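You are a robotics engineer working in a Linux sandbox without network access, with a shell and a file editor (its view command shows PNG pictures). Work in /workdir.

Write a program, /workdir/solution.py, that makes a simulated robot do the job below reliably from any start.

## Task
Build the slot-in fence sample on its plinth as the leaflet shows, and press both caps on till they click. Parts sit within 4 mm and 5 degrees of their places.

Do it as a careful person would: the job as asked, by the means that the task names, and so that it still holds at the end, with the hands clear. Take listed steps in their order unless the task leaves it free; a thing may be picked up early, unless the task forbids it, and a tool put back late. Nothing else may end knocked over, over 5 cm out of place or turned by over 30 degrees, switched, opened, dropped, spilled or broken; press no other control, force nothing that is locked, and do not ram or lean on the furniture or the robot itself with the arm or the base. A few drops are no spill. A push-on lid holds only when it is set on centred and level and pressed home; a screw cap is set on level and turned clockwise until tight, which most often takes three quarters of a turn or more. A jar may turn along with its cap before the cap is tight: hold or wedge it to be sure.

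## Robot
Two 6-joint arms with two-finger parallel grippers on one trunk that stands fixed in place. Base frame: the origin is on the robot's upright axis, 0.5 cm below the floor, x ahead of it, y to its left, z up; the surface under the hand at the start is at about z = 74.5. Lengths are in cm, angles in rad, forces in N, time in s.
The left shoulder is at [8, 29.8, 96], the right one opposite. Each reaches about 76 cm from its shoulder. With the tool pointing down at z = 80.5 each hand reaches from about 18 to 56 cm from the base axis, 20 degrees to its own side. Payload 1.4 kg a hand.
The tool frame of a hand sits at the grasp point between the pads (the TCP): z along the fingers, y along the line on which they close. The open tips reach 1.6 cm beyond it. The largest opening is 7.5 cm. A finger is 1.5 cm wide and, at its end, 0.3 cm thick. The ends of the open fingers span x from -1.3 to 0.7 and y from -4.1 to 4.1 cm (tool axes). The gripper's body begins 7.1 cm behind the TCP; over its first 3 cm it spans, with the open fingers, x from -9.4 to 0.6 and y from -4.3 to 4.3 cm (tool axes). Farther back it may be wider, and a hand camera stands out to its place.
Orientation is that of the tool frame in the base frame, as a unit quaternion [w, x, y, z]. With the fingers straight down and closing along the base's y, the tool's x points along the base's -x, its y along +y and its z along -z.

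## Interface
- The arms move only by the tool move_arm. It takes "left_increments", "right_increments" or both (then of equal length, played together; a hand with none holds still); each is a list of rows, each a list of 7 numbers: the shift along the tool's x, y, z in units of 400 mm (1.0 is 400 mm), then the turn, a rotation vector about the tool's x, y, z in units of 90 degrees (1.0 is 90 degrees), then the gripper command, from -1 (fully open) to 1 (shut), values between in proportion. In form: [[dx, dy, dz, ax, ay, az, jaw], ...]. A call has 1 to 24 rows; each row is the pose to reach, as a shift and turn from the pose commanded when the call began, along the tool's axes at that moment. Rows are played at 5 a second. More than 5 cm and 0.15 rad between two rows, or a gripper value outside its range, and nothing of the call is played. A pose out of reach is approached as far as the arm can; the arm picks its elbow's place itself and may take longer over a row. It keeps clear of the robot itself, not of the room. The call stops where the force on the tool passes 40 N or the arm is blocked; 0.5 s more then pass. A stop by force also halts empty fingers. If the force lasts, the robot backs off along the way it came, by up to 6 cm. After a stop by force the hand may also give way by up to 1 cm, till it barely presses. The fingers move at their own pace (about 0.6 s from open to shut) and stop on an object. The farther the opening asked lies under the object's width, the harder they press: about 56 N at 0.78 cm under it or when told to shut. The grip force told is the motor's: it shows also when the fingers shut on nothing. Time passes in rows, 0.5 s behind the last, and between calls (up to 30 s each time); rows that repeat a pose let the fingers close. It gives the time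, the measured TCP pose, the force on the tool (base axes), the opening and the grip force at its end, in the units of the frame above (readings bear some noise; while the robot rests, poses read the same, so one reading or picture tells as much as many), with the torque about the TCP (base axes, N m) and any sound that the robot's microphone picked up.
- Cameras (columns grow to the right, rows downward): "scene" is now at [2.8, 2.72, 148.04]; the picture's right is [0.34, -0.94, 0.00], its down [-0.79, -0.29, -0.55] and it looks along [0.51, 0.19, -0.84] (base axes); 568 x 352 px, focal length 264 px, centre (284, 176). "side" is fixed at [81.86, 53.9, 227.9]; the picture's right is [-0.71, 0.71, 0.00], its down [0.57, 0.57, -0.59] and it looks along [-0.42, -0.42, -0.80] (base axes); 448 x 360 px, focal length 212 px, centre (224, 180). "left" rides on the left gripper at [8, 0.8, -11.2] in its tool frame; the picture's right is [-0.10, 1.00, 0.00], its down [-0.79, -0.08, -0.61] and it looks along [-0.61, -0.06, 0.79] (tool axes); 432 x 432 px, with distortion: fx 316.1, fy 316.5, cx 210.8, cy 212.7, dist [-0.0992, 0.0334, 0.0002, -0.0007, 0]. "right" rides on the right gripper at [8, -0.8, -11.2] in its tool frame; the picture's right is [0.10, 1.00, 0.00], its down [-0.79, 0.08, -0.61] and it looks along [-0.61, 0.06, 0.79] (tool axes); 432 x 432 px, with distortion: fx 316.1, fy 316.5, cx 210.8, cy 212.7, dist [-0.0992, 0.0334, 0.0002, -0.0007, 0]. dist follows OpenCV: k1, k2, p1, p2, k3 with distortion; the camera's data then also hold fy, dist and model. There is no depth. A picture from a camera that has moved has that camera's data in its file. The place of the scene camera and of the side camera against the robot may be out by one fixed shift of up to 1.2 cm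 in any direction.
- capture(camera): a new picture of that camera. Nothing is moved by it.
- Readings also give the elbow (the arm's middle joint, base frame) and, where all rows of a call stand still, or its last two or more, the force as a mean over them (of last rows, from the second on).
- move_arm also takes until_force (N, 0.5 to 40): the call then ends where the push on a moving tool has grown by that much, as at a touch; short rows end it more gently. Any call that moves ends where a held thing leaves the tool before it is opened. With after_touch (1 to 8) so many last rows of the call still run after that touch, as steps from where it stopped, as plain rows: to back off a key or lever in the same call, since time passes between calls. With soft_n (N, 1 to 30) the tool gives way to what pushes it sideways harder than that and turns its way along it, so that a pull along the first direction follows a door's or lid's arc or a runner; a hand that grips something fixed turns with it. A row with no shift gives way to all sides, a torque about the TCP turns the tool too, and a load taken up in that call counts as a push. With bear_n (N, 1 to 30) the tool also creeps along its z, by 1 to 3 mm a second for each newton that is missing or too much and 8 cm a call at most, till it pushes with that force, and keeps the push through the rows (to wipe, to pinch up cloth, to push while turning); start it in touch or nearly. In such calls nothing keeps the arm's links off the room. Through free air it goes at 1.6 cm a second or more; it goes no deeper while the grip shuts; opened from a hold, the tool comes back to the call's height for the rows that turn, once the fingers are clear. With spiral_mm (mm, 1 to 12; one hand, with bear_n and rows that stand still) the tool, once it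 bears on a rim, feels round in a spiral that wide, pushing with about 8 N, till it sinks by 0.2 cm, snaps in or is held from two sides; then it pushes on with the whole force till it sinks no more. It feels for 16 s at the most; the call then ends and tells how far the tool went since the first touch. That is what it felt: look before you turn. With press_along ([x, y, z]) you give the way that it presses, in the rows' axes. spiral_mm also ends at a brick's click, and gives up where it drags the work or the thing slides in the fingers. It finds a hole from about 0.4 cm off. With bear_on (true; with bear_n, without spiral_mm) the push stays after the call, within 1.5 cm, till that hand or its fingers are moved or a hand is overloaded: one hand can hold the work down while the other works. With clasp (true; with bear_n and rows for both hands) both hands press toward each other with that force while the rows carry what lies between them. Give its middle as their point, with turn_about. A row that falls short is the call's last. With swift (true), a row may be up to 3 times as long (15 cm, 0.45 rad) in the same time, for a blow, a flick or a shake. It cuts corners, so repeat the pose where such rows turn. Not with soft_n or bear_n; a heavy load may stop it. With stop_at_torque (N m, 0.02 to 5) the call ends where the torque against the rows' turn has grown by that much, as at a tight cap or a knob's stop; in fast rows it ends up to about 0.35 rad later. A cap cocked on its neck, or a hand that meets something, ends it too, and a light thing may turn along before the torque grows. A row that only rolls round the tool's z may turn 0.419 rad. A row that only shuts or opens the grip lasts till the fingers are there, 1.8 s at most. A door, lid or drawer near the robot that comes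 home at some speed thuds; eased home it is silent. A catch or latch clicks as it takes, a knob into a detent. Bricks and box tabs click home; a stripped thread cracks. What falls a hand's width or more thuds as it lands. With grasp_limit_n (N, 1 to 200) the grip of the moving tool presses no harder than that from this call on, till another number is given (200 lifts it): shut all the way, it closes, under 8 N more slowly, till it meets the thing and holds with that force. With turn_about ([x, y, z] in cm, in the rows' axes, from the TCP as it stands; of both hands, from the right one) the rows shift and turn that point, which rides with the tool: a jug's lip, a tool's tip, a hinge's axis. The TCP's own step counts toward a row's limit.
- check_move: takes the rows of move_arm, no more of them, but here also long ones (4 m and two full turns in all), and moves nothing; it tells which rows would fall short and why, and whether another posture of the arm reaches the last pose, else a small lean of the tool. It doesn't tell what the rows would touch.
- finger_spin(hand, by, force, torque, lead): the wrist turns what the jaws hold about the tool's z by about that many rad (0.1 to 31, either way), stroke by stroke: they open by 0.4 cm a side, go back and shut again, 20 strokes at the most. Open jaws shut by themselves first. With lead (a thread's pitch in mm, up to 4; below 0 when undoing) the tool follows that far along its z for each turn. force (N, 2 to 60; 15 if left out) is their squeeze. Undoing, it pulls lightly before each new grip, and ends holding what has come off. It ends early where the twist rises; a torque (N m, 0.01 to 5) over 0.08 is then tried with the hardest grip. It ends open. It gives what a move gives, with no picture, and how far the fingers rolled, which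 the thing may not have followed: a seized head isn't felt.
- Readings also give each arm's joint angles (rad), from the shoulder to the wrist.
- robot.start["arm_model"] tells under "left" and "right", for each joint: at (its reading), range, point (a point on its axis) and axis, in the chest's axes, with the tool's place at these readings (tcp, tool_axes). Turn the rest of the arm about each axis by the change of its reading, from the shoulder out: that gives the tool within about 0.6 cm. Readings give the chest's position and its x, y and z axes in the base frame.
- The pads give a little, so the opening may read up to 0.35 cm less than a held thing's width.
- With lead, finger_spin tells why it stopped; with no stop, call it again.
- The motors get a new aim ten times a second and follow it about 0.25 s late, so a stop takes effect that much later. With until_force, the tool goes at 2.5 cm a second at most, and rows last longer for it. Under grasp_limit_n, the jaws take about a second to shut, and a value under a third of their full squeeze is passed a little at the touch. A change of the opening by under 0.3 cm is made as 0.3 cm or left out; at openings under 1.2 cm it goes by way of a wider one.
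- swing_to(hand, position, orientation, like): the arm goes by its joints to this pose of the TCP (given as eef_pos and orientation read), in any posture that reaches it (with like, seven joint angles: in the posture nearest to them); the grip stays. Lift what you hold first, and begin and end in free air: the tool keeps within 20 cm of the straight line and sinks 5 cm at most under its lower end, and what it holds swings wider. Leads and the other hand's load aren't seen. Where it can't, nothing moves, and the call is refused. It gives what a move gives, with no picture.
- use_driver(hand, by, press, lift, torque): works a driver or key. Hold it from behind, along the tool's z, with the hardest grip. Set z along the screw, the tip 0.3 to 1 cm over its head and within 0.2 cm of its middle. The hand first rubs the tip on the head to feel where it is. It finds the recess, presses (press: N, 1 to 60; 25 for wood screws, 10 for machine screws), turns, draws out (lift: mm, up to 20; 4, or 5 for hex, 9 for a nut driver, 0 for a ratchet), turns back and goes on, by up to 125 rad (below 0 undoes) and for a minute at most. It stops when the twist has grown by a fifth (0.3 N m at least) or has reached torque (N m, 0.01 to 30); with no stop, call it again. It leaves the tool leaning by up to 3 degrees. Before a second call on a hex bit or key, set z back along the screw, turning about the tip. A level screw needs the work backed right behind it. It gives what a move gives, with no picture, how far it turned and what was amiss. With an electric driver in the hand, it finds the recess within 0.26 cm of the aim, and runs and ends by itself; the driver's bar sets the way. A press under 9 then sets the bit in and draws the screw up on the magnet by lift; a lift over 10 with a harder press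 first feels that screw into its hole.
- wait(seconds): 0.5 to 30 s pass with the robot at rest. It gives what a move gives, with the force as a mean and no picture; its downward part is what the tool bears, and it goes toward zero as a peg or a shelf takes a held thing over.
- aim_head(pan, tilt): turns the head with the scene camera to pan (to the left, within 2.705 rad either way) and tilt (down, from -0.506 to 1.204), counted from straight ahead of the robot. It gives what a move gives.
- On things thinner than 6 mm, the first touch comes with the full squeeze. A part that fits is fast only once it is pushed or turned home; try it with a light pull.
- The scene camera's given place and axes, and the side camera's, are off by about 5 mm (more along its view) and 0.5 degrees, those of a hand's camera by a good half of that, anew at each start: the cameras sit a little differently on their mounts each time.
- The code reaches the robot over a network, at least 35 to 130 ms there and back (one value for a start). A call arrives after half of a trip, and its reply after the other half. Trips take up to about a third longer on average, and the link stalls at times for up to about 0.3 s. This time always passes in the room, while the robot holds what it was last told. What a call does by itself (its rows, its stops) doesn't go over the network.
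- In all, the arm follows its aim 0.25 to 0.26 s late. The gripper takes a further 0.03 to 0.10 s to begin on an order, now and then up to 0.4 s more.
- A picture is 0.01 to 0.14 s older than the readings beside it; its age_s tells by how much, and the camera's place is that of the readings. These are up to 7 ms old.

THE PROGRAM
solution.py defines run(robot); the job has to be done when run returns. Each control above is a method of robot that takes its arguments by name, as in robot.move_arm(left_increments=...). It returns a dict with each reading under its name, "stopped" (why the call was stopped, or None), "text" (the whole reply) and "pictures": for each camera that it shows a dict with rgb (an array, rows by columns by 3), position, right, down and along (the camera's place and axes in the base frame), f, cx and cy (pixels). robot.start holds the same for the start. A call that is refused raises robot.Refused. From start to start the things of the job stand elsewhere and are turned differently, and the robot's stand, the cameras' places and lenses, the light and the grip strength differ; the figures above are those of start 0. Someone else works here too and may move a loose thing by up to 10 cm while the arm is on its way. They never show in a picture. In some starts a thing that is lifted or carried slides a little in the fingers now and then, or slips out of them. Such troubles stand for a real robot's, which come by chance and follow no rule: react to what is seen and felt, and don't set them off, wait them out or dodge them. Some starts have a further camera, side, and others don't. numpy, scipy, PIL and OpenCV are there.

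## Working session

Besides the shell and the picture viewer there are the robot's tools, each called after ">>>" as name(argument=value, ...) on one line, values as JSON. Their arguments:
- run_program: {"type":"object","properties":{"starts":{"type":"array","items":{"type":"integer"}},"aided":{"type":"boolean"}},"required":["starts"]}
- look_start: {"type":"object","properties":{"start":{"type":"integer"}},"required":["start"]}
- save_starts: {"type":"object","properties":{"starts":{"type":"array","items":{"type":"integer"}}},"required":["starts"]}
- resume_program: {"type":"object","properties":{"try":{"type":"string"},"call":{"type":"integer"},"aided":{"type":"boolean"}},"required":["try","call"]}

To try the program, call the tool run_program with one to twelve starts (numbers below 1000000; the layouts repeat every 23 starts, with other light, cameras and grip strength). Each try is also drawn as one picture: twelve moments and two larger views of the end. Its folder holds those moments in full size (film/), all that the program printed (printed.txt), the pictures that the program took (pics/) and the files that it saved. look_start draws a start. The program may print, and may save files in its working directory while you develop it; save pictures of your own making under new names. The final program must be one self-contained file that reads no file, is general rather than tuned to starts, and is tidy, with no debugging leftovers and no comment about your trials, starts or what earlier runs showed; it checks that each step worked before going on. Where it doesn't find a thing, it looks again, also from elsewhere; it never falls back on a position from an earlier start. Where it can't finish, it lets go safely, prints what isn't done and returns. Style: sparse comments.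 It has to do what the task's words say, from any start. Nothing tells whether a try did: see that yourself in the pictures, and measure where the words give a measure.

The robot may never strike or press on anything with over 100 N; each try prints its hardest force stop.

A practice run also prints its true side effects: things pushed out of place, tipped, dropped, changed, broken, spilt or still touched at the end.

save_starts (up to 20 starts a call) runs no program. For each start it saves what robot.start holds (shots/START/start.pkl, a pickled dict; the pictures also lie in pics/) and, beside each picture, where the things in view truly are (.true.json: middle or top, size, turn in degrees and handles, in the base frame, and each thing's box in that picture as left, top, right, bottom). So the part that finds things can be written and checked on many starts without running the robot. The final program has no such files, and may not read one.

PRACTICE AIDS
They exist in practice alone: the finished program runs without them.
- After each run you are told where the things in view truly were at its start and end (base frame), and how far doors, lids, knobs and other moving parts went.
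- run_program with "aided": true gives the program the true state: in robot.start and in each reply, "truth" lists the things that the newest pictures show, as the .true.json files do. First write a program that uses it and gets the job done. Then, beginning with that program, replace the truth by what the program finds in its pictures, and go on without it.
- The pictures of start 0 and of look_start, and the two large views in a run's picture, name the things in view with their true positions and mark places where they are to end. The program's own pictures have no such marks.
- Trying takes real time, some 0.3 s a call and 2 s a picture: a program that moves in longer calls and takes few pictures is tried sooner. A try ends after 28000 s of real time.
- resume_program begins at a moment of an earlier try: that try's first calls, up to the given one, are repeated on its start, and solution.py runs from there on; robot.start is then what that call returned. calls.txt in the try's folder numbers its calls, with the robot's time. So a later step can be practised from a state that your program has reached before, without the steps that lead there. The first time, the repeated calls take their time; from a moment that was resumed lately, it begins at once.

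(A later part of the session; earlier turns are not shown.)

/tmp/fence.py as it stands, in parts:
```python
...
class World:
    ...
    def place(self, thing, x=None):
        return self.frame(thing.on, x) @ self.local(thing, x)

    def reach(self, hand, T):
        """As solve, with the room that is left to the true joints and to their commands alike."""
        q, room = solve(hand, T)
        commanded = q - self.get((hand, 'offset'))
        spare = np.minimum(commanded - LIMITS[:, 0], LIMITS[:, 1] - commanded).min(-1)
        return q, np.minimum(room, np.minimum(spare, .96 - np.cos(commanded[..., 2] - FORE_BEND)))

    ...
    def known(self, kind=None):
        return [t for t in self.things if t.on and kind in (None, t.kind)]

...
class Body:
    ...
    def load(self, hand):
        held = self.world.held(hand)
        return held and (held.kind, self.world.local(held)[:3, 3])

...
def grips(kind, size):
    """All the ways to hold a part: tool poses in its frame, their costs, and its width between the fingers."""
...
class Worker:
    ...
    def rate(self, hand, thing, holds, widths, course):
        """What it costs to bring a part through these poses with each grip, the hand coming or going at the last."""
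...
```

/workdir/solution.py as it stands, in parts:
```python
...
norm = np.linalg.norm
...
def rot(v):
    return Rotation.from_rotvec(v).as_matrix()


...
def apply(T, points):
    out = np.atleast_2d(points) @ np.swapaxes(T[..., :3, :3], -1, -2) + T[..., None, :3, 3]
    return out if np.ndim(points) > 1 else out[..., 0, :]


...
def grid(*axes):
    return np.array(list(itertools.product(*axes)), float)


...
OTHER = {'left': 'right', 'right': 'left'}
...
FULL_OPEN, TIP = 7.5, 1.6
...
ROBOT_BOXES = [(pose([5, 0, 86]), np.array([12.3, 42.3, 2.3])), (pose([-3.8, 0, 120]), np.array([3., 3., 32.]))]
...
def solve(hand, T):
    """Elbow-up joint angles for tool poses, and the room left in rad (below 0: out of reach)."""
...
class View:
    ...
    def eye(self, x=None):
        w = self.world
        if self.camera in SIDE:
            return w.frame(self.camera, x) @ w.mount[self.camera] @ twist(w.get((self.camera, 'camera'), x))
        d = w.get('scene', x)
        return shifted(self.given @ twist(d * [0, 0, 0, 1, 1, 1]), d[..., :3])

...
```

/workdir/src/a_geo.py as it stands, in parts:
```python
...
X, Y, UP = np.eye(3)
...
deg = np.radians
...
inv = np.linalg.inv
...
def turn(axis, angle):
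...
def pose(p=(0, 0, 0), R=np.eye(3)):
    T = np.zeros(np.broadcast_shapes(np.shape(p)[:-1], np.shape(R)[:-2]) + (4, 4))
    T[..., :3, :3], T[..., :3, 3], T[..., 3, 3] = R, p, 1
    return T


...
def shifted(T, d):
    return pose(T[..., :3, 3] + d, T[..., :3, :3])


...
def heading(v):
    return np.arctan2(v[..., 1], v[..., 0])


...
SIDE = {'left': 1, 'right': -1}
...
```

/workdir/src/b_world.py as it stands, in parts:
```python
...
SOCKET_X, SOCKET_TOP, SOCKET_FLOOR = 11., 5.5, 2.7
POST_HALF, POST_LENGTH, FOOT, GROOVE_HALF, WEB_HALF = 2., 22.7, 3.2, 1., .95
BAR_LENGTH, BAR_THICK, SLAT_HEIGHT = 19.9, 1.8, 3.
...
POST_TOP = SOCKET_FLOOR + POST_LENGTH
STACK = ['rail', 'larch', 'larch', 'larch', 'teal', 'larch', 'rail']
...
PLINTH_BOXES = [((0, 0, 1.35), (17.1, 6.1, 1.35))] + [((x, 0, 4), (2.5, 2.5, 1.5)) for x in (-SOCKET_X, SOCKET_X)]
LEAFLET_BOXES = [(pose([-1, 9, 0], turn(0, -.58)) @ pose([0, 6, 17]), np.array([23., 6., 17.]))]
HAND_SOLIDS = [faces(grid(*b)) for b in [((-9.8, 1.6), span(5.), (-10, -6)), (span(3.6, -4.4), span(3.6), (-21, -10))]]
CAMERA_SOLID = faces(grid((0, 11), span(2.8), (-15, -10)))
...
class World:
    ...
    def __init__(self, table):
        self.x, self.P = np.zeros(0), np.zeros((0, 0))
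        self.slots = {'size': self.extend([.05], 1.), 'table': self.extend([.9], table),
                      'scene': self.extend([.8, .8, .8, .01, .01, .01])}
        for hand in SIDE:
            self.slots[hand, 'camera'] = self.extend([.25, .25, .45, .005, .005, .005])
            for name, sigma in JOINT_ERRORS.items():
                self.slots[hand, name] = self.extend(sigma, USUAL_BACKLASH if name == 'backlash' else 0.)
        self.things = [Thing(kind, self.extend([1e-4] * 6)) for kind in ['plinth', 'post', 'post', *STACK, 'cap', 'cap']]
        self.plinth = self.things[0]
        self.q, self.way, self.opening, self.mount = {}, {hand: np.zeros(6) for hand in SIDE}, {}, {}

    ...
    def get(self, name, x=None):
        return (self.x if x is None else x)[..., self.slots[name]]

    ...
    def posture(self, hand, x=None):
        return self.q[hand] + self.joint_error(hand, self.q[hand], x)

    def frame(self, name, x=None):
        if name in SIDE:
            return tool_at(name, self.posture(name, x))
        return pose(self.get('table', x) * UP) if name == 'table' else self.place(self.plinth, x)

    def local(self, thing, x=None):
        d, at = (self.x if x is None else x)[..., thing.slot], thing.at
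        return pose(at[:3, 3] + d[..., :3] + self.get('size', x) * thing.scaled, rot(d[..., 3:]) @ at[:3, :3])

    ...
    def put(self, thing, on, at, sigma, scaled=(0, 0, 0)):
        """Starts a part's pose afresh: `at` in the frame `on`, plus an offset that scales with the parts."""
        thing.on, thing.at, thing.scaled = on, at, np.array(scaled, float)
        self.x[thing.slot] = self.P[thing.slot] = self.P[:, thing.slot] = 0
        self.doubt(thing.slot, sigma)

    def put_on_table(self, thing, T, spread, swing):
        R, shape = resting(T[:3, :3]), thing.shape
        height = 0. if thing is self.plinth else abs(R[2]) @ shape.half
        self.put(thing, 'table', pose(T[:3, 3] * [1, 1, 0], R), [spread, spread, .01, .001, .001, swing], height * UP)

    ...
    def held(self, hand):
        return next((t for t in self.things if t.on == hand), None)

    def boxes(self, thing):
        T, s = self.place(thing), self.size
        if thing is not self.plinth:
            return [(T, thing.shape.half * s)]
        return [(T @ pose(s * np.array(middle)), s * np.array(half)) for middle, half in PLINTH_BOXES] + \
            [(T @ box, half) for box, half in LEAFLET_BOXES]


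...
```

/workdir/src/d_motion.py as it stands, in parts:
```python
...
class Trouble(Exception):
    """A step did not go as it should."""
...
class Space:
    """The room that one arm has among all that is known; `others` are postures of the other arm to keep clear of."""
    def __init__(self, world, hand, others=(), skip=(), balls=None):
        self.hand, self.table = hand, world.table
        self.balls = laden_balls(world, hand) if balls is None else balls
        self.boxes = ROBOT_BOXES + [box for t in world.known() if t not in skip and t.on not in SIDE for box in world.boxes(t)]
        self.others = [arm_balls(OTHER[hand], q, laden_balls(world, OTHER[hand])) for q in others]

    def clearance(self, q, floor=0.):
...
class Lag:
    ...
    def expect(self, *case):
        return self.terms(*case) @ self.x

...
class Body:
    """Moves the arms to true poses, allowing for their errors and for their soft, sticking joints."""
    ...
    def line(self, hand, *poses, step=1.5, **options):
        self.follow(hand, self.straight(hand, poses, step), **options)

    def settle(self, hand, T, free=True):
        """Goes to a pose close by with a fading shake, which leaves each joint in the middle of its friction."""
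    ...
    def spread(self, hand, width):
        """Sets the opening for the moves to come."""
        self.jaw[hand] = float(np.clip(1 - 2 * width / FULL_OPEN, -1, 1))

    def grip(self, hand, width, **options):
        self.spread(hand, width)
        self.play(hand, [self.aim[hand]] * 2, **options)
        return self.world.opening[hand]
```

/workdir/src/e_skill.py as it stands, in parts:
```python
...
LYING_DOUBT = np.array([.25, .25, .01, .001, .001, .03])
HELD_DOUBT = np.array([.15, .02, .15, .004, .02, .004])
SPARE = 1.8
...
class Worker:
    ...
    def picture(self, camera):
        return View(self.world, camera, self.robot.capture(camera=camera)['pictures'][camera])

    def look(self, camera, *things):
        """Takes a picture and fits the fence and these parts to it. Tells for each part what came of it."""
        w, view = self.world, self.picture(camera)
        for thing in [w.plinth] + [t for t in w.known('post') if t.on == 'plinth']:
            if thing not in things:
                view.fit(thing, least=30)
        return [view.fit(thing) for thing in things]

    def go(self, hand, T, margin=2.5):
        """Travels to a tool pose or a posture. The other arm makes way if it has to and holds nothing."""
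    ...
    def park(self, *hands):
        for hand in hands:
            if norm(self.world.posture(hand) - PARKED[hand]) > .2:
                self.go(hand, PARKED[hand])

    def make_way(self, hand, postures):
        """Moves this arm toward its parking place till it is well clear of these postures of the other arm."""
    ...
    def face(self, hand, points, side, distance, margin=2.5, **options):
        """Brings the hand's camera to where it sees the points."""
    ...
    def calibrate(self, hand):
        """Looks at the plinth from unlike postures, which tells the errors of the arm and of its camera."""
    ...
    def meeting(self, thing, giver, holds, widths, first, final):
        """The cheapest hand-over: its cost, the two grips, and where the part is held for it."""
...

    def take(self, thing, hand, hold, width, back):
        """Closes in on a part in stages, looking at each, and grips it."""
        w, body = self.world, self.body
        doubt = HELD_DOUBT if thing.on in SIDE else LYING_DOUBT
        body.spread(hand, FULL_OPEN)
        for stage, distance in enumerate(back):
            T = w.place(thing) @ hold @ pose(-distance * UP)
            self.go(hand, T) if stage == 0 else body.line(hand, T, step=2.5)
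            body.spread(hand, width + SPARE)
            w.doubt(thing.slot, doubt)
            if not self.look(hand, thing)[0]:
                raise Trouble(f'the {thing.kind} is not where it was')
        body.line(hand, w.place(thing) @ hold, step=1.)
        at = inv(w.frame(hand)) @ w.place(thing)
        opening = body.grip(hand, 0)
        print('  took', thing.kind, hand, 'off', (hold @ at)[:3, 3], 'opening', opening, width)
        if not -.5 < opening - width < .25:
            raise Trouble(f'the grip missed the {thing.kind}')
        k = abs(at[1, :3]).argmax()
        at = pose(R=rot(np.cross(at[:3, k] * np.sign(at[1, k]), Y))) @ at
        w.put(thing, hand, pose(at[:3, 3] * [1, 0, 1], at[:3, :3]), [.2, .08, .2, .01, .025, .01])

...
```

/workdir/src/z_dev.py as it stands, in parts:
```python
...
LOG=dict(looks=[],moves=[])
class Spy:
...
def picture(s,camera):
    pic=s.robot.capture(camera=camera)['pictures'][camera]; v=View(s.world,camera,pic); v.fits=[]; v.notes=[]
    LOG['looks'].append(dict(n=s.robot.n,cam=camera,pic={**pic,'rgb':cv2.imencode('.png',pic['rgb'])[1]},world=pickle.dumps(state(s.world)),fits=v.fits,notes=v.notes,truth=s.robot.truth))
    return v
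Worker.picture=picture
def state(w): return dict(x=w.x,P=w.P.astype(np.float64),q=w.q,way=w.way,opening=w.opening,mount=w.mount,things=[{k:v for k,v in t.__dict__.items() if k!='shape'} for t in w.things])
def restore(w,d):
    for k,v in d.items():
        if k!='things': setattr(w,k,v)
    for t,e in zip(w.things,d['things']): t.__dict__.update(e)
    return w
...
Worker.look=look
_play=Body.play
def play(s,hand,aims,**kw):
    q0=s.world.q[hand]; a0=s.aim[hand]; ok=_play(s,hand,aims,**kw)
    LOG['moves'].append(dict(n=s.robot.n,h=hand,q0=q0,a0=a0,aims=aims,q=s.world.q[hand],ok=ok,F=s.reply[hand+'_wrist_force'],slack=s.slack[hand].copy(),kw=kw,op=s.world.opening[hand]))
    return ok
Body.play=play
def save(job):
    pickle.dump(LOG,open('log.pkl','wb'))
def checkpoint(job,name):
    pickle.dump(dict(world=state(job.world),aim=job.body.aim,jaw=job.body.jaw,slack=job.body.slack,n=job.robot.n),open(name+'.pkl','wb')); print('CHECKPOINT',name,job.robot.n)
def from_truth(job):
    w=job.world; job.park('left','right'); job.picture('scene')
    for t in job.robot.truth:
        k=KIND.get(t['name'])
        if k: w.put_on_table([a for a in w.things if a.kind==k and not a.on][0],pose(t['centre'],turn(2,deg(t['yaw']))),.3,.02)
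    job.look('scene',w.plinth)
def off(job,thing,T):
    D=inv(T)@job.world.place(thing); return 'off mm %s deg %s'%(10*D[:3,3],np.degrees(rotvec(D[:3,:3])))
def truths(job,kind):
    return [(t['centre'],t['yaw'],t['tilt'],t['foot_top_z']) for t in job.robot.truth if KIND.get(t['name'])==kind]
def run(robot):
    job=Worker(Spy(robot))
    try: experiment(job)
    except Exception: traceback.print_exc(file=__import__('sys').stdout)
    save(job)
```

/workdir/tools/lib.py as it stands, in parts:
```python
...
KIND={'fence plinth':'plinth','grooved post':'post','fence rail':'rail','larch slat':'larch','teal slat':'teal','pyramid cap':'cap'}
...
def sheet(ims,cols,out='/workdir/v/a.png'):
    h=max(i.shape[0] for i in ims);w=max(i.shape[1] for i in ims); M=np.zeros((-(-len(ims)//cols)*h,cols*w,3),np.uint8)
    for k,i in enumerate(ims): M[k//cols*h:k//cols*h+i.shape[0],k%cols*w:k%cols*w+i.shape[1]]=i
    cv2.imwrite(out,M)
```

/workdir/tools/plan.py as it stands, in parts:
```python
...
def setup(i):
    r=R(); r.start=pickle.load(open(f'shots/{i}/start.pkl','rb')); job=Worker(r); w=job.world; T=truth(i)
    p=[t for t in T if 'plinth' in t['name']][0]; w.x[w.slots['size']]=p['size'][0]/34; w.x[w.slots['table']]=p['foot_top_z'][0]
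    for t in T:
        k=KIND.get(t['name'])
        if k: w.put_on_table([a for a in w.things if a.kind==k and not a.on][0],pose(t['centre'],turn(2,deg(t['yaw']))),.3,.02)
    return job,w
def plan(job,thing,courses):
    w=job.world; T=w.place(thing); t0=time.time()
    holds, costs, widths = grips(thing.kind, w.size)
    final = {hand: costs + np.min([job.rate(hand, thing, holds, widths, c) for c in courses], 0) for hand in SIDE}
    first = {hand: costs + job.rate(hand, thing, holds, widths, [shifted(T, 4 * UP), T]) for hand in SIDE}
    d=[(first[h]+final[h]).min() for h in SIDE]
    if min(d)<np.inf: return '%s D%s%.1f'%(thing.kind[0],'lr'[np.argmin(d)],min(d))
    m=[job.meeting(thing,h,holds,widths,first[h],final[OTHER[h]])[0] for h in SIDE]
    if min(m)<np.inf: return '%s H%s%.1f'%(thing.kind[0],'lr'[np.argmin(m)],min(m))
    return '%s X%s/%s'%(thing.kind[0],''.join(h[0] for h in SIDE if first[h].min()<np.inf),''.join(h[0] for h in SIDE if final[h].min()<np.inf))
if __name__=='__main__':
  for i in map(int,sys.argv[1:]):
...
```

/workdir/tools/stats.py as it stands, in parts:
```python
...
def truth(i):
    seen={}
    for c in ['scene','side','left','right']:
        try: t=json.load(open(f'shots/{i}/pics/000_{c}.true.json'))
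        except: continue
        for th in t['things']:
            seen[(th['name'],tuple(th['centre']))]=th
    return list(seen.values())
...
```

```bash
cd /workdir/tools; export OMP_NUM_THREADS=1; cat > q1.py <<'EOF'
from plan import *
for i in range(40):
    job,w=setup(i); P=w.place(w.plinth); s=w.size; T=truth(i)
    l=[t for t in T if 'leaflet' in t['name']][0]; D=inv(P)@pose(l['centre'],turn(2,deg(l['yaw'])))
    out=[]
    for t in w.known():
        if t.kind in('plinth','cap'): continue
        holds,costs,widths=grips(t.kind,s); A=w.place(t)
        rooms=[w.reach(h,np.array([A@holds,shifted(A,4*UP)@holds,A@holds@pose(-5*UP)]))[1].min(0) for h in SIDE]
        up=(A@holds)[:,2,2]<(-.5 if t.kind!='post' else 0)
        r=[job.rate(h,t,holds,widths,[shifted(A,4*UP),A]).min() for h in SIDE]
        if min(r)==np.inf and i<23: out.append('%s %s y%.0f rel %s room %.2f %.2f'%(t.kind,np.round(A[:2,3]),np.degrees(heading(A[:3,0])),np.round((inv(P)@A)[:2,3]),*[x[up].max() for x in rooms]))
    print(i,len(w.known()),'s %.2f'%s,'leaf',np.round(D[:2,3],1),'%.0f'%np.degrees(heading(D[:3,0])),l['size'],out)
EOF
python q1.py
```

```text
0 12 s 0.99 leaf [-4.9 18.8] 3 [38.9, 17.8, 24.6] ['larch [57. -6.] y-76 rel [30. -4.] room 0.46 -0.20']Traceback (most recent call last):
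  File "/workdir/tools/q1.py", line 4, in <module>
    l=[t for t in T if 'leaflet' in t['name']][0]; D=inv(P)@pose(l['centre'],turn(2,deg(l['yaw'])))
      ~~~~~~~~~~~~~~~~~~~~~~~~~~~~~~~~~~~~~~~~^^^
IndexError: list index out of range
```

```bash
cd /workdir/tools; export OMP_NUM_THREADS=1; sed -i "s/l=\[t for t in T if 'leaflet' in t\['name'\]\]\[0\]/l=([t for t in T if 'leaflet' in t['name']]+T)[0]/" q1.py; python q1.py | cut -c1-230
```

```text
0 12 s 0.99 leaf [-4.9 18.8] 3 [38.9, 17.8, 24.6] ['larch [57. -6.] y-76 rel [30. -4.] room 0.46 -0.20']
1 12 s 0.97 leaf [-0.  0.] 0 [33.1, 11.7, 5.3] ['post [69. 45.] y-69 rel [-21.  22.] room 0.73 -2.16', 'larch [ 57. -15.] y-78 rel [ 31. -11.] room 0.17 -0.01']
2 12 s 0.99 leaf [-2.4 21.6] -3 [39.2, 18.0, 24.8] ['larch [58. -8.] y-71 rel [33. -3.] room 0.42 -0.33']
3 12 s 1.05 leaf [-0.  0.] 0 [35.8, 12.6, 5.8] ['larch [ 58. -16.] y-85 rel [31. -6.] room -0.03 0.02']
4 12 s 0.98 leaf [ 0.9 22.5] -3 [43.5, 20.0, 27.5] ['larch [ 60. -11.] y-82 rel [34. -3.] room -0.00 -0.22']
5 12 s 1.01 leaf [0. 0.] -0 [34.3, 12.1, 5.6] []
6 12 s 1.08 leaf [ 0. -0.] 0 [36.8, 13.0, 6.0] ['larch [62. 36.] y-95 rel [-32.  -1.] room -0.22 -1.01']
7 12 s 0.94 leaf [-0.  0.] 0 [32.1, 11.3, 5.2] ['larch [56. 46.] y-81 rel [-30.   8.] room 0.05 -1.74']
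8 12 s 0.96 leaf [0. 0.] -0 [32.8, 11.6, 5.3] ['larch [61. 34.] y-91 rel [-31.  -3.] room -0.20 -1.05']
9 12 s 1.03 leaf [ 0. -0.] -0 [35.0, 12.3, 5.7] ['larch [62. 39.] y-96 rel [-31.   5.] room -0.16 -1.19']
10 12 s 1.06 leaf [-0. -0.] -0 [36.1, 12.7, 5.8] ['larch [ 58. -12.] y-67 rel [34. -1.] room 0.43 -0.14']
11 12 s 1.05 leaf [0. 0.] -0 [35.6, 12.6, 5.8] ['larch [ 58. -18.] y-80 rel [34. -3.] room -0.03 -0.04', 'larch [57. 50.] y-80 rel [-34.   5.] room -0.04 -2.10']
12 12 s 0.94 leaf [-0.  0.] -0 [31.9, 11.3, 5.2] ['larch [ 61. -12.] y-93 rel [33. -1.] room -0.34 -0.02']
13 12 s 0.96 leaf [-0.  0.] -0 [32.8, 11.6, 5.3] ['larch [66. 33.] y-97 rel [-31.   4.] room -0.47 -1.10']
14 12 s 1.03 leaf [0. 0.] -0 [35.1, 12.4, 5.7] ['larch [59. 47.] y-99 rel [-34.   6.] room 0.29 -1.42']
15 12 s 0.93 leaf [-0. -0.] 0 [31.6, 11.2, 5.1] ['larch [ 56. -16.] y-75 rel [31. -3.] room 0.24 0.04']
16 12 s 1.02 leaf [0. 0.] -0 [34.8, 12.3, 5.6] ['larch [64. 41.] y-98 rel [-32.   9.] room -0.20 -1.40']
17 12 s 0.98 leaf [ 0. -0.] 0 [33.4, 11.8, 5.4] ['larch [61. 36.] y-94 rel [-28.  -1.] room -0.11 -0.96']
18 12 s 0.92 leaf [0. 0.] 0 [31.4, 11.1, 5.1] ['larch [ 58. -14.] y-75 rel [31.  0.] room 0.16 -0.17', 'larch [59. 49.] y-76 rel [-32.   8.] room -0.24 -2.42']
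19 12 s 1.00 leaf [-0. -0.] -0 [34.1, 12.0, 5.5] []
20 12 s 0.99 leaf [0. 0.] 0 [33.6, 11.9, 5.4] ['larch [63. -8.] y-89 rel [34.  5.] room -0.30 -0.30']
21 12 s 0.94 leaf [ 0.5 19.8] 1 [41.3, 18.9, 26.1] ['larch [58. 47.] y-86 rel [-31.   5.] room 0.01 -1.77']
22 12 s 1.04 leaf [0. 0.] 0 [35.2, 12.4, 5.7] ['teal [64. 44.] y-86 rel [-30.  11.] room -0.52 -2.03', 'larch [60. 43.] y-90 rel [-29.   6.] room -0.06 -1.42']
23 12 s 0.99 leaf [-4.9 18.8] 3 [38.9, 17.8, 24.6] []
24 12 s 0.97 leaf [-0.  0.] 0 [33.1, 11.7, 5.3] []
25 12 s 0.99 leaf [0. 0.] 0 [33.5, 11.8, 5.4] []
26 12 s 1.05 leaf [-0.  0.] 0 [35.8, 12.6, 5.8] []
27 12 s 0.98 leaf [-0.  0.] -0 [33.4, 11.8, 5.4] []
28 12 s 1.01 leaf [0. 0.] -0 [34.3, 12.1, 5.6] []
29 12 s 1.08 leaf [0. 0.] 0 [36.8, 13.0, 6.0] []
30 12 s 0.94 leaf [ 1.  21.2] -6 [40.5, 18.6, 25.6] []
31 12 s 0.96 leaf [0. 0.] -0 [32.8, 11.6, 5.3] []
32 12 s 1.03 leaf [ 0. -0.] -0 [35.0, 12.3, 5.7] []
33 12 s 1.06 leaf [-0. -0.] -0 [36.1, 12.7, 5.8] []
34 12 s 1.05 leaf [0. 0.] -0 [35.6, 12.6, 5.8] []
35 12 s 0.94 leaf [-5.8 17.8] 4 [40.5, 18.6, 25.6] []
36 12 s 0.96 leaf [-0.  0.] -0 [32.8, 11.6, 5.3] []
37 12 s 1.03 leaf [0. 0.] -0 [35.1, 12.4, 5.7] []
38 12 s 0.93 leaf [-0. -0.] 0 [31.6, 11.2, 5.1] []
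39 12 s 1.02 leaf [0. 0.] -0 [34.8, 12.3, 5.6] []
```

```bash
cd /workdir/tools; export OMP_NUM_THREADS=1; cat > q2.py <<'EOF'
from plan import *
ims=[]
for i in range(23):
    job,w=setup(i); P=w.place(w.plinth)
    print(i,[(t.kind[0],*np.round((inv(P)@w.place(t))[:2,3]).astype(int).tolist()) for t in w.known() if (inv(P)@w.place(t))[1,3]>6],min(np.round((inv(P)@w.place(t))[1,3]) for t in w.known()))
for i in (1,2,4,21,13,22):
    im=pickle.load(open(f'shots/{i}/start.pkl','rb'))['pictures']['scene']['rgb'][:230,110:460,::-1]; ims.append(cv2.resize(im,None,fx=2,fy=2,interpolation=cv2.INTER_CUBIC))
sheet(ims,2)
EOF
python q2.py
```

```text
0 [('p', -31, 7)] -27.0
1 [('p', -21, 22), ('l', -27, 11)] -25.0
2 [('p', -28, 9), ('p', 24, 16)] -23.0
3 [('p', -22, 11)] -25.0
4 [('p', -23, 10)] -22.0
5 [('p', 23, 8)] -26.0
6 [('p', -31, 6)] -28.0
7 [('p', -25, 12), ('l', -30, 8)] -27.0
8 [('p', -32, 6), ('p', 27, 10)] -24.0
9 [('p', -24, 11), ('p', 29, 7)] -23.0
10 [('p', -26, 15), ('t', -35, 7)] -21.0
11 [('p', -22, 12), ('p', 27, 8)] -19.0
12 [('p', -34, 6), ('p', 25, 7)] -21.0
13 [('p', -27, 12)] -23.0
14 [('p', -24, 12)] -23.0
15 [('p', -24, 13), ('l', -31, 6)] -21.0
16 [('p', -24, 17), ('p', 30, 9), ('l', -32, 9)] -29.0
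17 [('p', -31, 7)] -23.0
18 [('p', -28, 15), ('p', 25, 9), ('l', -32, 8)] -27.0
19 [('p', -24, 17)] -25.0
20 [('p', -23, 8), ('p', 23, 14)] -22.0
21 [('p', -26, 12), ('p', 28, 19), ('l', 33, 7)] -18.0
22 [('p', -26, 18), ('t', -30, 11), ('l', -29, 6)] -22.0
```

View /workdir/v/a.png

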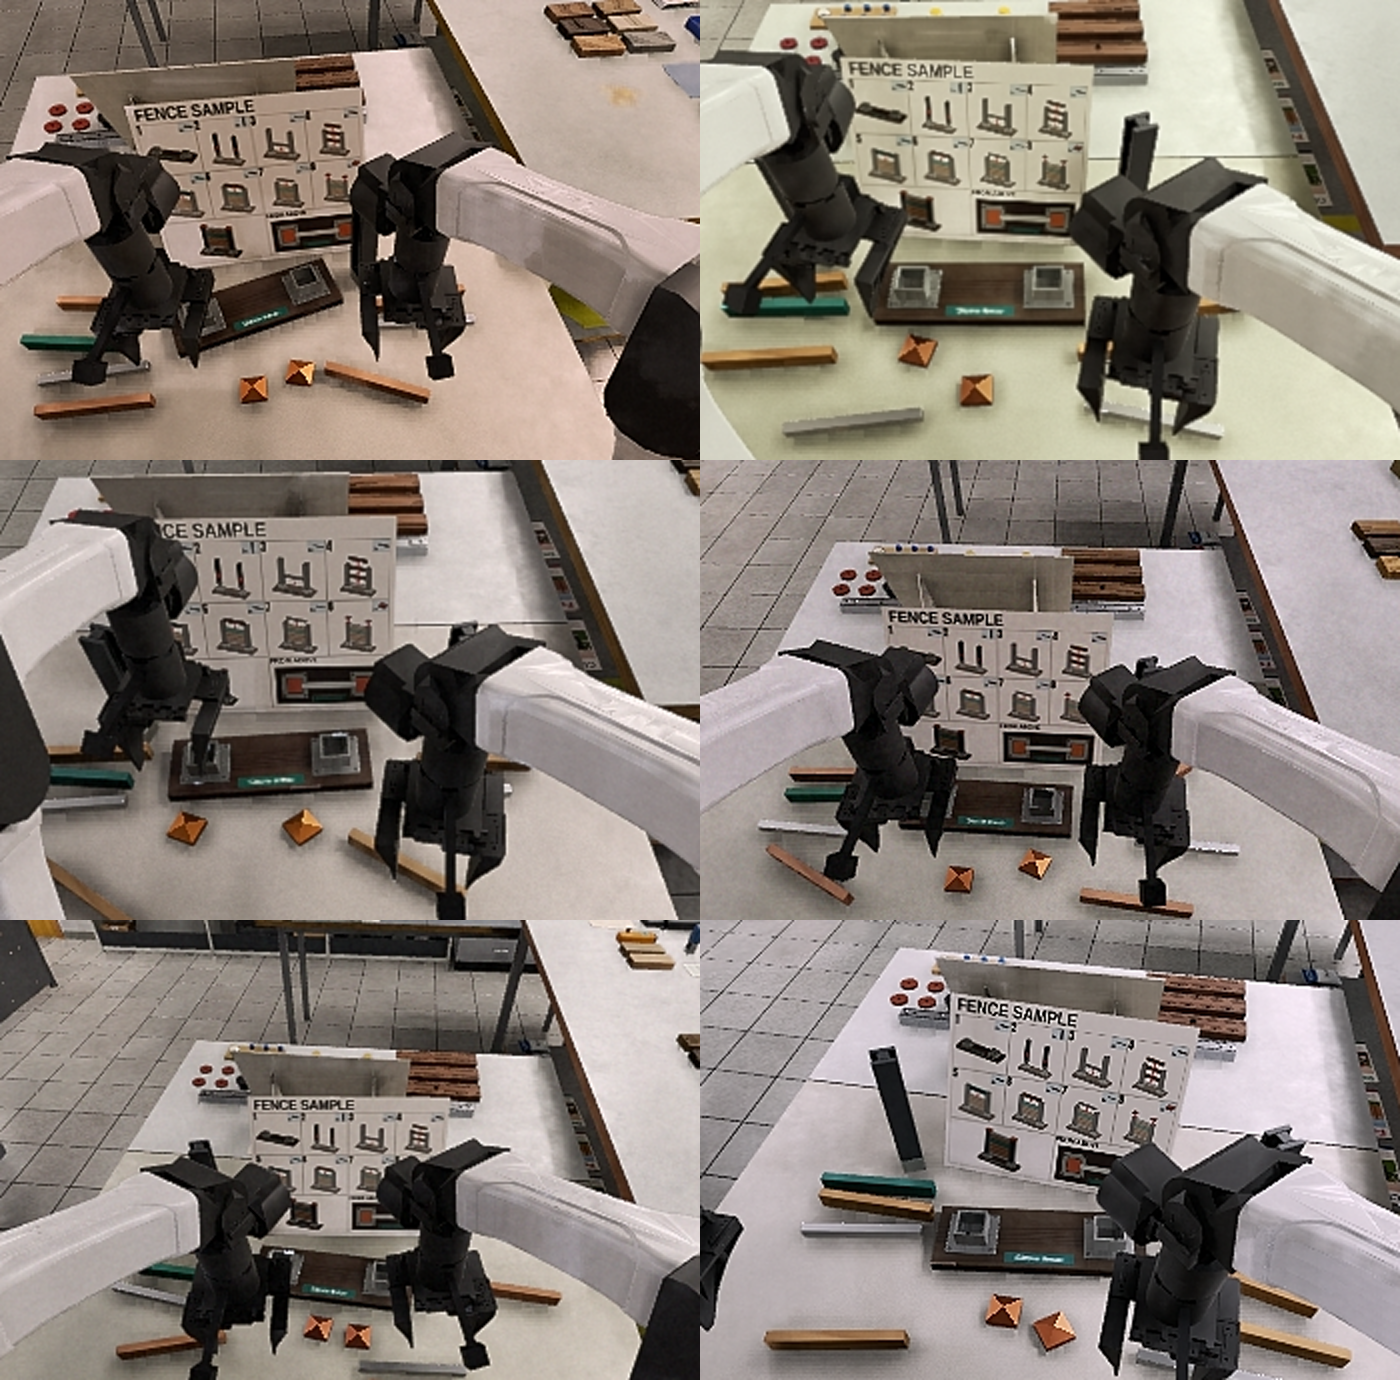

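```bash
cd /workdir && python - <<'EOF'
s=open('src/b_world.py').read()
s=s.replace("LEAFLET_BOXES = [(pose([-1, 9, 0], turn(0, -.58)) @ pose([0, 6, 17]), np.array([23., 6., 17.]))]\n","")
s=s.replace(""" for middle, half in PLINTH_BOXES] + \\
            [(T @ box, half) for box, half in LEAFLET_BOXES]""",""" for middle, half in PLINTH_BOXES]""")
s=s.replace("self.plinth = self.things[0]","self.plinth, self.fixtures = self.things[0], list(ROBOT_BOXES)")
open('src/b_world.py','w').write(s)
s=open('src/d_motion.py').read()
s=s.replace("self.boxes = ROBOT_BOXES +","self.boxes = world.fixtures +")
open('src/d_motion.py','w').write(s)
s=open('src/e_skill.py').read()
a=s.index('    def take(self'); 
s=s[:a]+'''    def take(self, thing, hand, hold, width, back, tip=np.eye(4)):
        """Closes in on a part in stages, looking at each, and grips it. `tip` is how it tips as the fingers shut."""
        w, body = self.world, self.body
        doubt = HELD_DOUBT if thing.on in SIDE else LYING_DOUBT
        body.spread(hand, FULL_OPEN)
        for stage, distance in enumerate(back):
            T = w.place(thing) @ tip @ hold @ pose(-distance * UP)
            self.go(hand, T) if stage == 0 else body.line(hand, T, step=2.5)
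            body.spread(hand, width + SPARE + 2 * abs(tip[1, 2]))
            w.doubt(thing.slot, doubt)
            if not self.look(hand, thing)[0]:
                raise Trouble(f'the {thing.kind} is not where it was')
        body.line(hand, w.place(thing) @ tip @ hold, step=1.)
        at = inv(w.frame(hand)) @ w.place(thing) @ tip
        opening = body.grip(hand, 0)
        print('  took', thing.kind, hand, 'off', (hold @ at)[:3, 3], 'opening', opening, width)
        if not -.5 < opening - width < .25:
            raise Trouble(f'the grip missed the {thing.kind}')
        k = abs(at[1, :3]).argmax()
        at = pose(R=rot(np.cross(at[:3, k] * np.sign(at[1, k]), Y))) @ at
        w.put(thing, hand, pose(at[:3, 3] * [1, 0, 1], at[:3, :3]), [.2, .08, .2, .01, .025, .01])

    def pick(self, thing, hand, hold, width, tip):
        w, T = self.world, self.world.place(thing) @ tip @ hold
        far = np.arange(5, 14)
        Q, room = w.reach(hand, T @ pose(-far[:, None] * UP))
        last = max(np.cumprod((room > .03) & (Space(w, hand, skip=[thing]).clearance(Q) > 1)).sum() - 1, 0)
        self.make_way(OTHER[hand], [Q[last], solve(hand, T)[0]])
        self.take(thing, hand, hold, width, (far[last], 5 if thing.kind == 'post' else 4), tip)
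        self.body.line(hand, shifted(w.frame(hand), 4 * UP))

    def tool_for(self, thing, T):
        return T @ inv(self.world.local(thing))

    def hand_over(self, thing, T, hold, width):
        w, giver, taker = self.world, thing.on, OTHER[thing.on]
        self.make_way(taker, [solve(giver, self.tool_for(thing, T))[0]])
        self.go(giver, self.tool_for(thing, T))
        self.take(thing, taker, hold, width, (7, 4))
        self.body.grip(giver, w.opening[giver] + SPARE)
        self.body.line(giver, w.frame(giver) @ pose(-7 * UP))

    def fetch(self, thing, courses):
        """Gets a part into a hand that can bring it along one of the courses."""
        w, T, plans = self.world, self.world.place(thing), []
        holds, costs, widths = grips(thing.kind, w.size)
        final = {hand: costs + np.min([self.rate(hand, thing, holds, widths, c) for c in courses], 0) for hand in SIDE}
        for angle in deg([0, 10, -10, 18, -18, 26, -26, 34, -34] if thing.kind in STACK else [0]):
            if min([plan[0] for plan in plans], default=np.inf) < 1 + 4 * abs(angle):
                break
            tip, shallow = pose(R=turn(0, angle)), holds @ pose(-3.2 * angle ** 2 * UP)
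            tip[:3, 3] = T[2, :3] * ((abs((T @ tip)[2, :3]) - abs(T[2, :3])) @ thing.shape.half) * w.size
            for hand in SIDE:
                first = self.rate(hand, thing, shallow, widths + 2 * abs(tip[1, 2]), [shifted(T @ tip, 4 * UP), T @ tip])
                first += costs + 4 * abs(angle)
                a = (first + final[hand]).argmin()
                plan = first[a] + final[hand][a], a, None, None
                if plan[0] > 2:
                    plan = min(plan, self.meeting(thing, hand, holds, widths, first + 1, final[OTHER[hand]]), key=lambda p: p[0])
                if plan[0] < np.inf:
                    plans.append((*plan, (hand, shallow[plan[1]], widths[plan[1]], tip)))
        if not plans:
            raise Trouble('no way to take it')
        cost, a, b, place, how = min(plans, key=lambda plan: plan[0])
        print('fetch', thing.kind, T[:3, 3], 'cost %.2f' % cost, how[0], 'tip %.0f' % np.degrees(np.arcsin(how[3][1, 2])), None if b is None else place[:3, 3])
        self.pick(thing, *how)
        if b is not None:
            self.hand_over(thing, place, holds[b], widths[b])

    def best_course(self, thing, courses):
        w = self.world
        costs = [self.rate(thing.on, thing, inv(w.local(thing))[None], np.array([w.opening[thing.on] - 1]), c)[0] for c in courses]
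        return int(np.argmin(costs))


'''
s=s.replace("< 1 + 4 * abs(angle)","< 1.7 + 4 * abs(angle)")
open('src/e_skill.py','w').write(s)
s=open('src/z_dev.py').read()
a=s.index('_play=Body.play'); b=s.index('def off(')
s=s[:a]+'''_play=Body.play
def play(s,hand,aims,**kw):
    q0=s.world.q[hand]; a0=s.aim[hand]
    try: _play(s,hand,aims,**kw)
    finally: LOG['moves'].append(dict(n=s.robot.n,h=hand,q0=q0,a0=a0,aims=np.array(aims),q=s.world.q[hand],way=s.way[hand],F=s.reply[hand+'_wrist_force'],kw=kw,op=s.world.opening[hand],expect=s.lag.expect(hand,s.world.posture(hand),s.way[hand],s.load(hand)),clock=s.reply['clock']))
Body.play=play
def save(job):
    pickle.dump(LOG,open('log.pkl','wb'))
T0=time.time()
def checkpoint(job,name):
    b=job.body
    pickle.dump(dict(world=state(job.world),body=dict(aim=b.aim,jaw=b.jaw,way=b.way,unsure=b.unsure),lag=b.lag.__dict__,n=job.robot.n,name=name),open(name+'.pkl','wb')); print('CHECKPOINT',name,job.robot.n,'clock',b.reply['clock'],'real %.0f'%(time.time()-T0))
def resume(job):
    if 'SAVED' not in globals(): return None
    import base64,zlib
    d=pickle.loads(zlib.decompress(base64.b64decode(SAVED))); restore(job.world,d['world']); job.body.__dict__.update(d['body']); job.body.lag.__dict__.update(d['lag']); job.robot.n=d['n']
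    return d['name']
def from_truth(job):
    w=job.world; job.park('left','right'); job.picture('scene')
    for t in job.robot.truth:
        k=KIND.get(t['name'])
        if k: w.put_on_table([a for a in w.things if a.kind==k and not a.on][0],pose(t['centre'],turn(2,deg(t['yaw']))),.3,.02)
        if 'leaflet' in t['name']: w.fixtures.append((pose(t['centre'],turn(2,deg(t['yaw']))@turn(0,-.61))@pose([0,5,0]),np.array([t['size'][0]/2,5.3,t['size'][2]*.62])))
    job.look('scene',w.plinth)
'''+s[b:]
s=s.replace("mount=w.mount,","mount=w.mount,fixtures=w.fixtures,")
s=s.replace("world=pickle.dumps(state(s.world))","world=__import__('zlib').compress(pickle.dumps(state(s.world)),1)")
s=s.replace("cv2.imencode('.png',pic['rgb'])[1]","cv2.imencode('.jpg',pic['rgb'],[cv2.IMWRITE_JPEG_QUALITY,96,cv2.IMWRITE_JPEG_SAMPLING_FACTOR,cv2.IMWRITE_JPEG_SAMPLING_FACTOR_444])[1]")
s=s.replace("def state(w): return dict(x=w.x,P=w.P.astype(np.float64)","def state(w): return dict(x=w.x,L=np.linalg.cholesky(w.P+1e-14*np.eye(len(w.x))).astype(np.float32)")
s=s.replace("    for t,e in zip(w.things,d['things'])","    w.P=w.L.astype(float)@w.L.T.astype(float)\n    for t,e in zip(w.things,d['things'])")
s=s.replace("    job=Worker(Spy(robot))","    spy=Spy(robot)\n    if 'SAVED' in globals(): spy.start={**robot.start,'pictures':{h:dict(right=X,down=Y,along=UP,position=X,f=1,cx=0,cy=0,rgb=np.ones((9,9,3))) for h in SIDE}}\n    job=Worker(spy)")
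open('src/z_dev.py','w').write(s)
EOF
cat > tools/build.sh <<'EOF'
#!/bin/bash
# build.sh [experiment file [checkpoint]]: no argument builds the final program
cd /workdir; if [ -z "$1" ]; then cat src/[a-g]_*.py > solution.py; else cat src/[a-g]_*.py src/z_dev.py "$1" > solution.py; fi
if [ -n "$2" ]; then python -c "
import base64,zlib,pickle,sys
b=open('runs/$2.pkl','rb').read(); print('\nSAVED=%r'%base64.b64encode(zlib.compress(b))); print('call',pickle.loads(b)['n'],file=sys.stderr)" >> solution.py; fi
python -m py_compile solution.py && wc -l solution.py
EOF
sed -i 's/\[a-f\]/[a-g]/' tools/lib.py
cat > src/x3.py <<'EOF'
def near(job,thing):
    p=job.world.place(thing)[:3,3]; c=[t for t in job.robot.truth if KIND.get(t['name'])==thing.kind]
    if not c: return ''
    t=min(c,key=lambda t:norm(p-t['centre'])); return 'true %s y%s t%s'%(t['centre'],t['yaw'],t['tilt'])
def post_step(job,sx):
    w,body=job.world,job.body; P=w.place(w.plinth)
    post=min([t for t in w.known('post') if t.on=='table'],key=lambda t:-sx*(inv(P)@w.place(t))[0,3])
    at=np.array([sx*SOCKET_X,0,SOCKET_FLOOR+POST_LENGTH/2])
    def seat(k=0,lift=0): return w.place(w.plinth)@pose(w.size*at+lift*UP,turn(2,k*np.pi))
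    courses=[[seat(k,5),seat(k)] for k in (0,1)]
    job.fetch(post,courses); hand=post.on; eye=OTHER[hand]; k=job.best_course(post,courses)
    tool=lambda lift:job.tool_for(post,seat(k,lift)); rim=(SOCKET_TOP-SOCKET_FLOOR)*w.size
    ahead=[solve(hand,tool(l))[0] for l in (5,0)]
    job.make_way(eye,ahead); job.go(hand,tool(rim+2),1.5); body.line(hand,tool(rim+.7))
    for side in ([-sx*1,-.4,.5],[-sx*.1,-1,.5]):
        job.face(eye,apply(seat(),grid((-2,2),(-2,2),(-10,-6,0))),P[:3,:3]@side,22,own=[post,w.plinth],others=ahead)
        job.look(eye,post)
    for i in range(3):
        body.settle(hand,tool(rim+.5)); print('blind',off(job,post,seat(k,rim+.5))); job.look(eye,post); print('     ',off(job,post,seat(k,rim+.5)),near(job,post))
        if norm(apply(inv(seat(k))@w.place(post),-11*UP)[:2])<.06: break
    body.line(hand,tool(-.1),step=.7,free=False); job.look(eye,post); print('down',off(job,post,seat(k)),near(job,post),body.reply[hand+'_wrist_force'])
    T=w.frame(hand); w.put(post,'plinth',pose(R=turn(2,k*np.pi)),[.1,.1,.03,.005,.005,.02],at)
    body.spread(hand,6.); body.line(hand,T); body.line(hand,T@pose(-7*UP))
    job.look(eye,post); job.look(hand,post); print('end',off(job,post,seat(k)),near(job,post))
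def slot(job,z,k=0):
    w=job.world; P=w.place(w.plinth); posts=sorted(w.known('post'),key=lambda t:t.scaled[0])
    a,b=[apply(w.place(t),(z-w.size*(SOCKET_FLOOR+POST_LENGTH/2))*UP) for t in posts]
    return pose((a+b)/2,turn(2,heading(b-a)+k*np.pi))
def bar_step(job,level):
    w,body=job.world,job.body; P=w.place(w.plinth); s=w.size; kind=STACK[level]
    hs=[BAR_THICK if k=='rail' else SLAT_HEIGHT for k in STACK]; h=hs[level]/2; z=SOCKET_FLOOR+FOOT+sum(hs[:level])+h
    bar=w.held('left') or w.held('right') or min([t for t in w.known(kind) if t.on=='table'],key=lambda t:w.place(t)[0,3])
    top=s*(POST_TOP+h); posts=w.known('post')
    courses=[[slot(job,l,k) for l in np.linspace(top+2.5,s*z+2.2,4)] for k in (0,1)]
    if bar.on=='table': job.fetch(bar,courses); checkpoint(job,'held%d'%level)
    hand=bar.on; eye=OTHER[hand]; k=job.best_course(bar,courses)
    tool=lambda l:job.tool_for(bar,slot(job,l,k))
    print('grip',hand,inv(w.local(bar))[:3,2:].T)
    ahead=[solve(hand,job.tool_for(bar,T))[0] for T in courses[k]]
    job.make_way(eye,ahead); job.go(hand,tool(top+2.5),1.5); body.line(hand,tool(top+1.))
    w.doubt(bar.slot,HELD_DOUBT)
    for p in posts: w.doubt(p.slot,[.05,.05,.001,.003,.003,.01])
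    def ends(l): 
        D=inv(slot(job,l))@w.place(bar); e=apply(D,grid((-10*s,10*s),[0],[-h*s]))+h*s*UP; e=e[e[:,0].argsort()]-grid((-10*s,10*s),[0],[0])
        return 'ends mm %s %s roll %.1f'%(10*e[0],10*e[1],np.degrees(D[1,2]))
    job.look(hand,bar)
    for side in ([-SIDE[eye],-.6,.8],[-SIDE[eye],0,.6]):
        job.face(eye,apply(slot(job,s*POST_TOP),grid((-12,-9,9),(-2,2),(-2,2)))*1.,P[:3,:3]@side,27,spread=.25,own=[bar,*posts],others=ahead)
        job.look(eye,bar); print(ends(top+1))
    for i in range(3):
        body.settle(hand,tool(top+.5)); print('blind',ends(top+.5)); job.look(eye,bar); print('     ',ends(top+.5),near(job,bar))
        if i==0: job.look(hand,bar); print('     ',ends(top+.5))
        D=inv(slot(job,top+.5,k))@w.place(bar); e=grid((-10,10),[0],[-h])
        if abs((apply(D,e)-e)[:,:2]).max()<.06: break
    checkpoint(job,'hover%d'%level)
    body.line(hand,tool(top-.9),step=.5,free=False); job.look(eye,bar); print('enter',ends(top-.9),near(job,bar),body.reply[hand+'_wrist_force'],truths(job,'post'))
    if w.place(bar)[2,3]>slot(job,top-.45)[2,3]: raise Trouble('hangs')
    body.line(hand,tool(s*z+1.3),step=1.,free=False); job.look(eye,bar); print('down',ends(s*z+1.3),near(job,bar),body.reply[hand+'_wrist_force'],truths(job,'post'))
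    T=w.frame(hand); body.grip(hand,2*h*s+.6); w.put(bar,'plinth',pose(R=turn(2,k*np.pi)),[.1,.1,.15,.03,.003,.005],z*UP)
    body.line(hand,T@pose(-6*UP)); job.look(hand,bar); print('end',ends(s*z),near(job,bar),truths(job,'post'),truths(job,'plinth'))
    for p in posts: print('  post',10*w.x[p.slot][:3],np.degrees(w.x[p.slot][3:]))
def experiment(job):
    w,body=job.world,job.body
    if not resume(job):
        from_truth(job)
        for h in SIDE: job.calibrate(h)
        print('size',w.size,'table',w.table); checkpoint(job,'cal')
    for sx in (-1,1)[sum(t.on=='plinth' for t in w.known('post')):]:
        post_step(job,sx); checkpoint(job,'post%d'%sx)
    for level in range(sum(t.on=='plinth' and t.kind in STACK for t in w.things),3):
        bar_step(job,level); checkpoint(job,'bar%d'%level); print('lag',body.lag.x[:48].reshape(8,6)*1000,body.lag.x[48:])
EOF
tools/build.sh src/x3.py; cd tools; python - <<'EOF'
s=open('plan.py').read()
a=s.index('def plan('); b=s.index("if __name__")
s=s[:a]+'''def plan(job,thing,courses):
    import io,contextlib
    job.pick=job.hand_over=lambda *a:None; o=io.StringIO()
    try:
        with contextlib.redirect_stdout(o): job.fetch(thing,courses)
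    except Trouble: return thing.kind[0]+' XXX'
    t=o.getvalue().split('cost')[1].split(); return '%s %s%s%.1f%s'%(thing.kind[0],'D' if t[-1]=='None' else 'H',t[1][0],float(t[0]),'' if int(t[3])==0 else '/'+t[3])
'''+s[b:]
open('plan.py','w').write(s)
EOF
export OMP_NUM_THREADS=1; python plan.py 0 3 6 11 13 18 20 22
```

```text
1207 solution.py
0 p Dl0.2 | p Dl0.0 | r Hl1.6 | l Hl1.8 | l Hl1.7 | l Hl1.9 | t Hl1.9 | l Hr3.2/-18 | r Hr1.7 | c Dl0.9 | c Dl1.3 6s
3 p Dl0.2 | p Dr0.2 | r Hl1.5 | l Hl1.7 | l Hl1.6 | l Hl2.5 | t Hl2.0 | l Hr2.5/-10 | r Hr1.8 | c Dl0.9 | c Hl2.0 6s
6 p Dl0.3 | p Dr0.3 | r Hr1.6 | l Hl1.8 | l Hr1.7 | l Hr1.7 | t Hl2.8/-10 | l Hl3.3/-18 | r Hl1.8 | c Hr2.5 | c Hl2.1 7s
11 p Dl0.2 | p Dr0.2 | r Hl1.8 | l Hl1.8 | l Hl1.8 | l Hl2.7/-10 | t Hl1.8 | l Hr2.7/-10 | r Hr1.8 | c Dl0.9 | c Hl2.1 5s
13 p Dl0.2 | p Dr0.0 | r Hl1.5 | l Hr1.8 | l Hl1.7 | l Hr1.8 | t Hl2.3 | l Hl3.7/-18 | r Hl1.8 | c Dl1.1 | c Dr1.4 7s
18 p Dl0.2 | p Dr0.2 | r Hl1.6 | l Hl1.8 | l Hr2.3 | l Hr3.5/-10 | t Hl2.0 | l Hl3.4/-10 | r Hr1.6 | c Dl0.8 | c Dl1.5 7s
20 p Dl0.2 | p Dr0.3 | r Hl1.4 | l Hl1.8 | l Hl1.7 | l Hl2.0 | t Hl1.9 | l Hr3.9/-18 | r Hl2.1 | c Dl0.8 | c Dl0.9 6s
22 p Dl0.2 | p Dr0.2 | r Hl1.5 | l Hl1.8 | l Hr1.7 | l Hr1.7 | t Hl4.8/-18 | l Hl2.9/-10 | r Hl2.1 | c Dl1.2 | c Hl2.1 6s
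```

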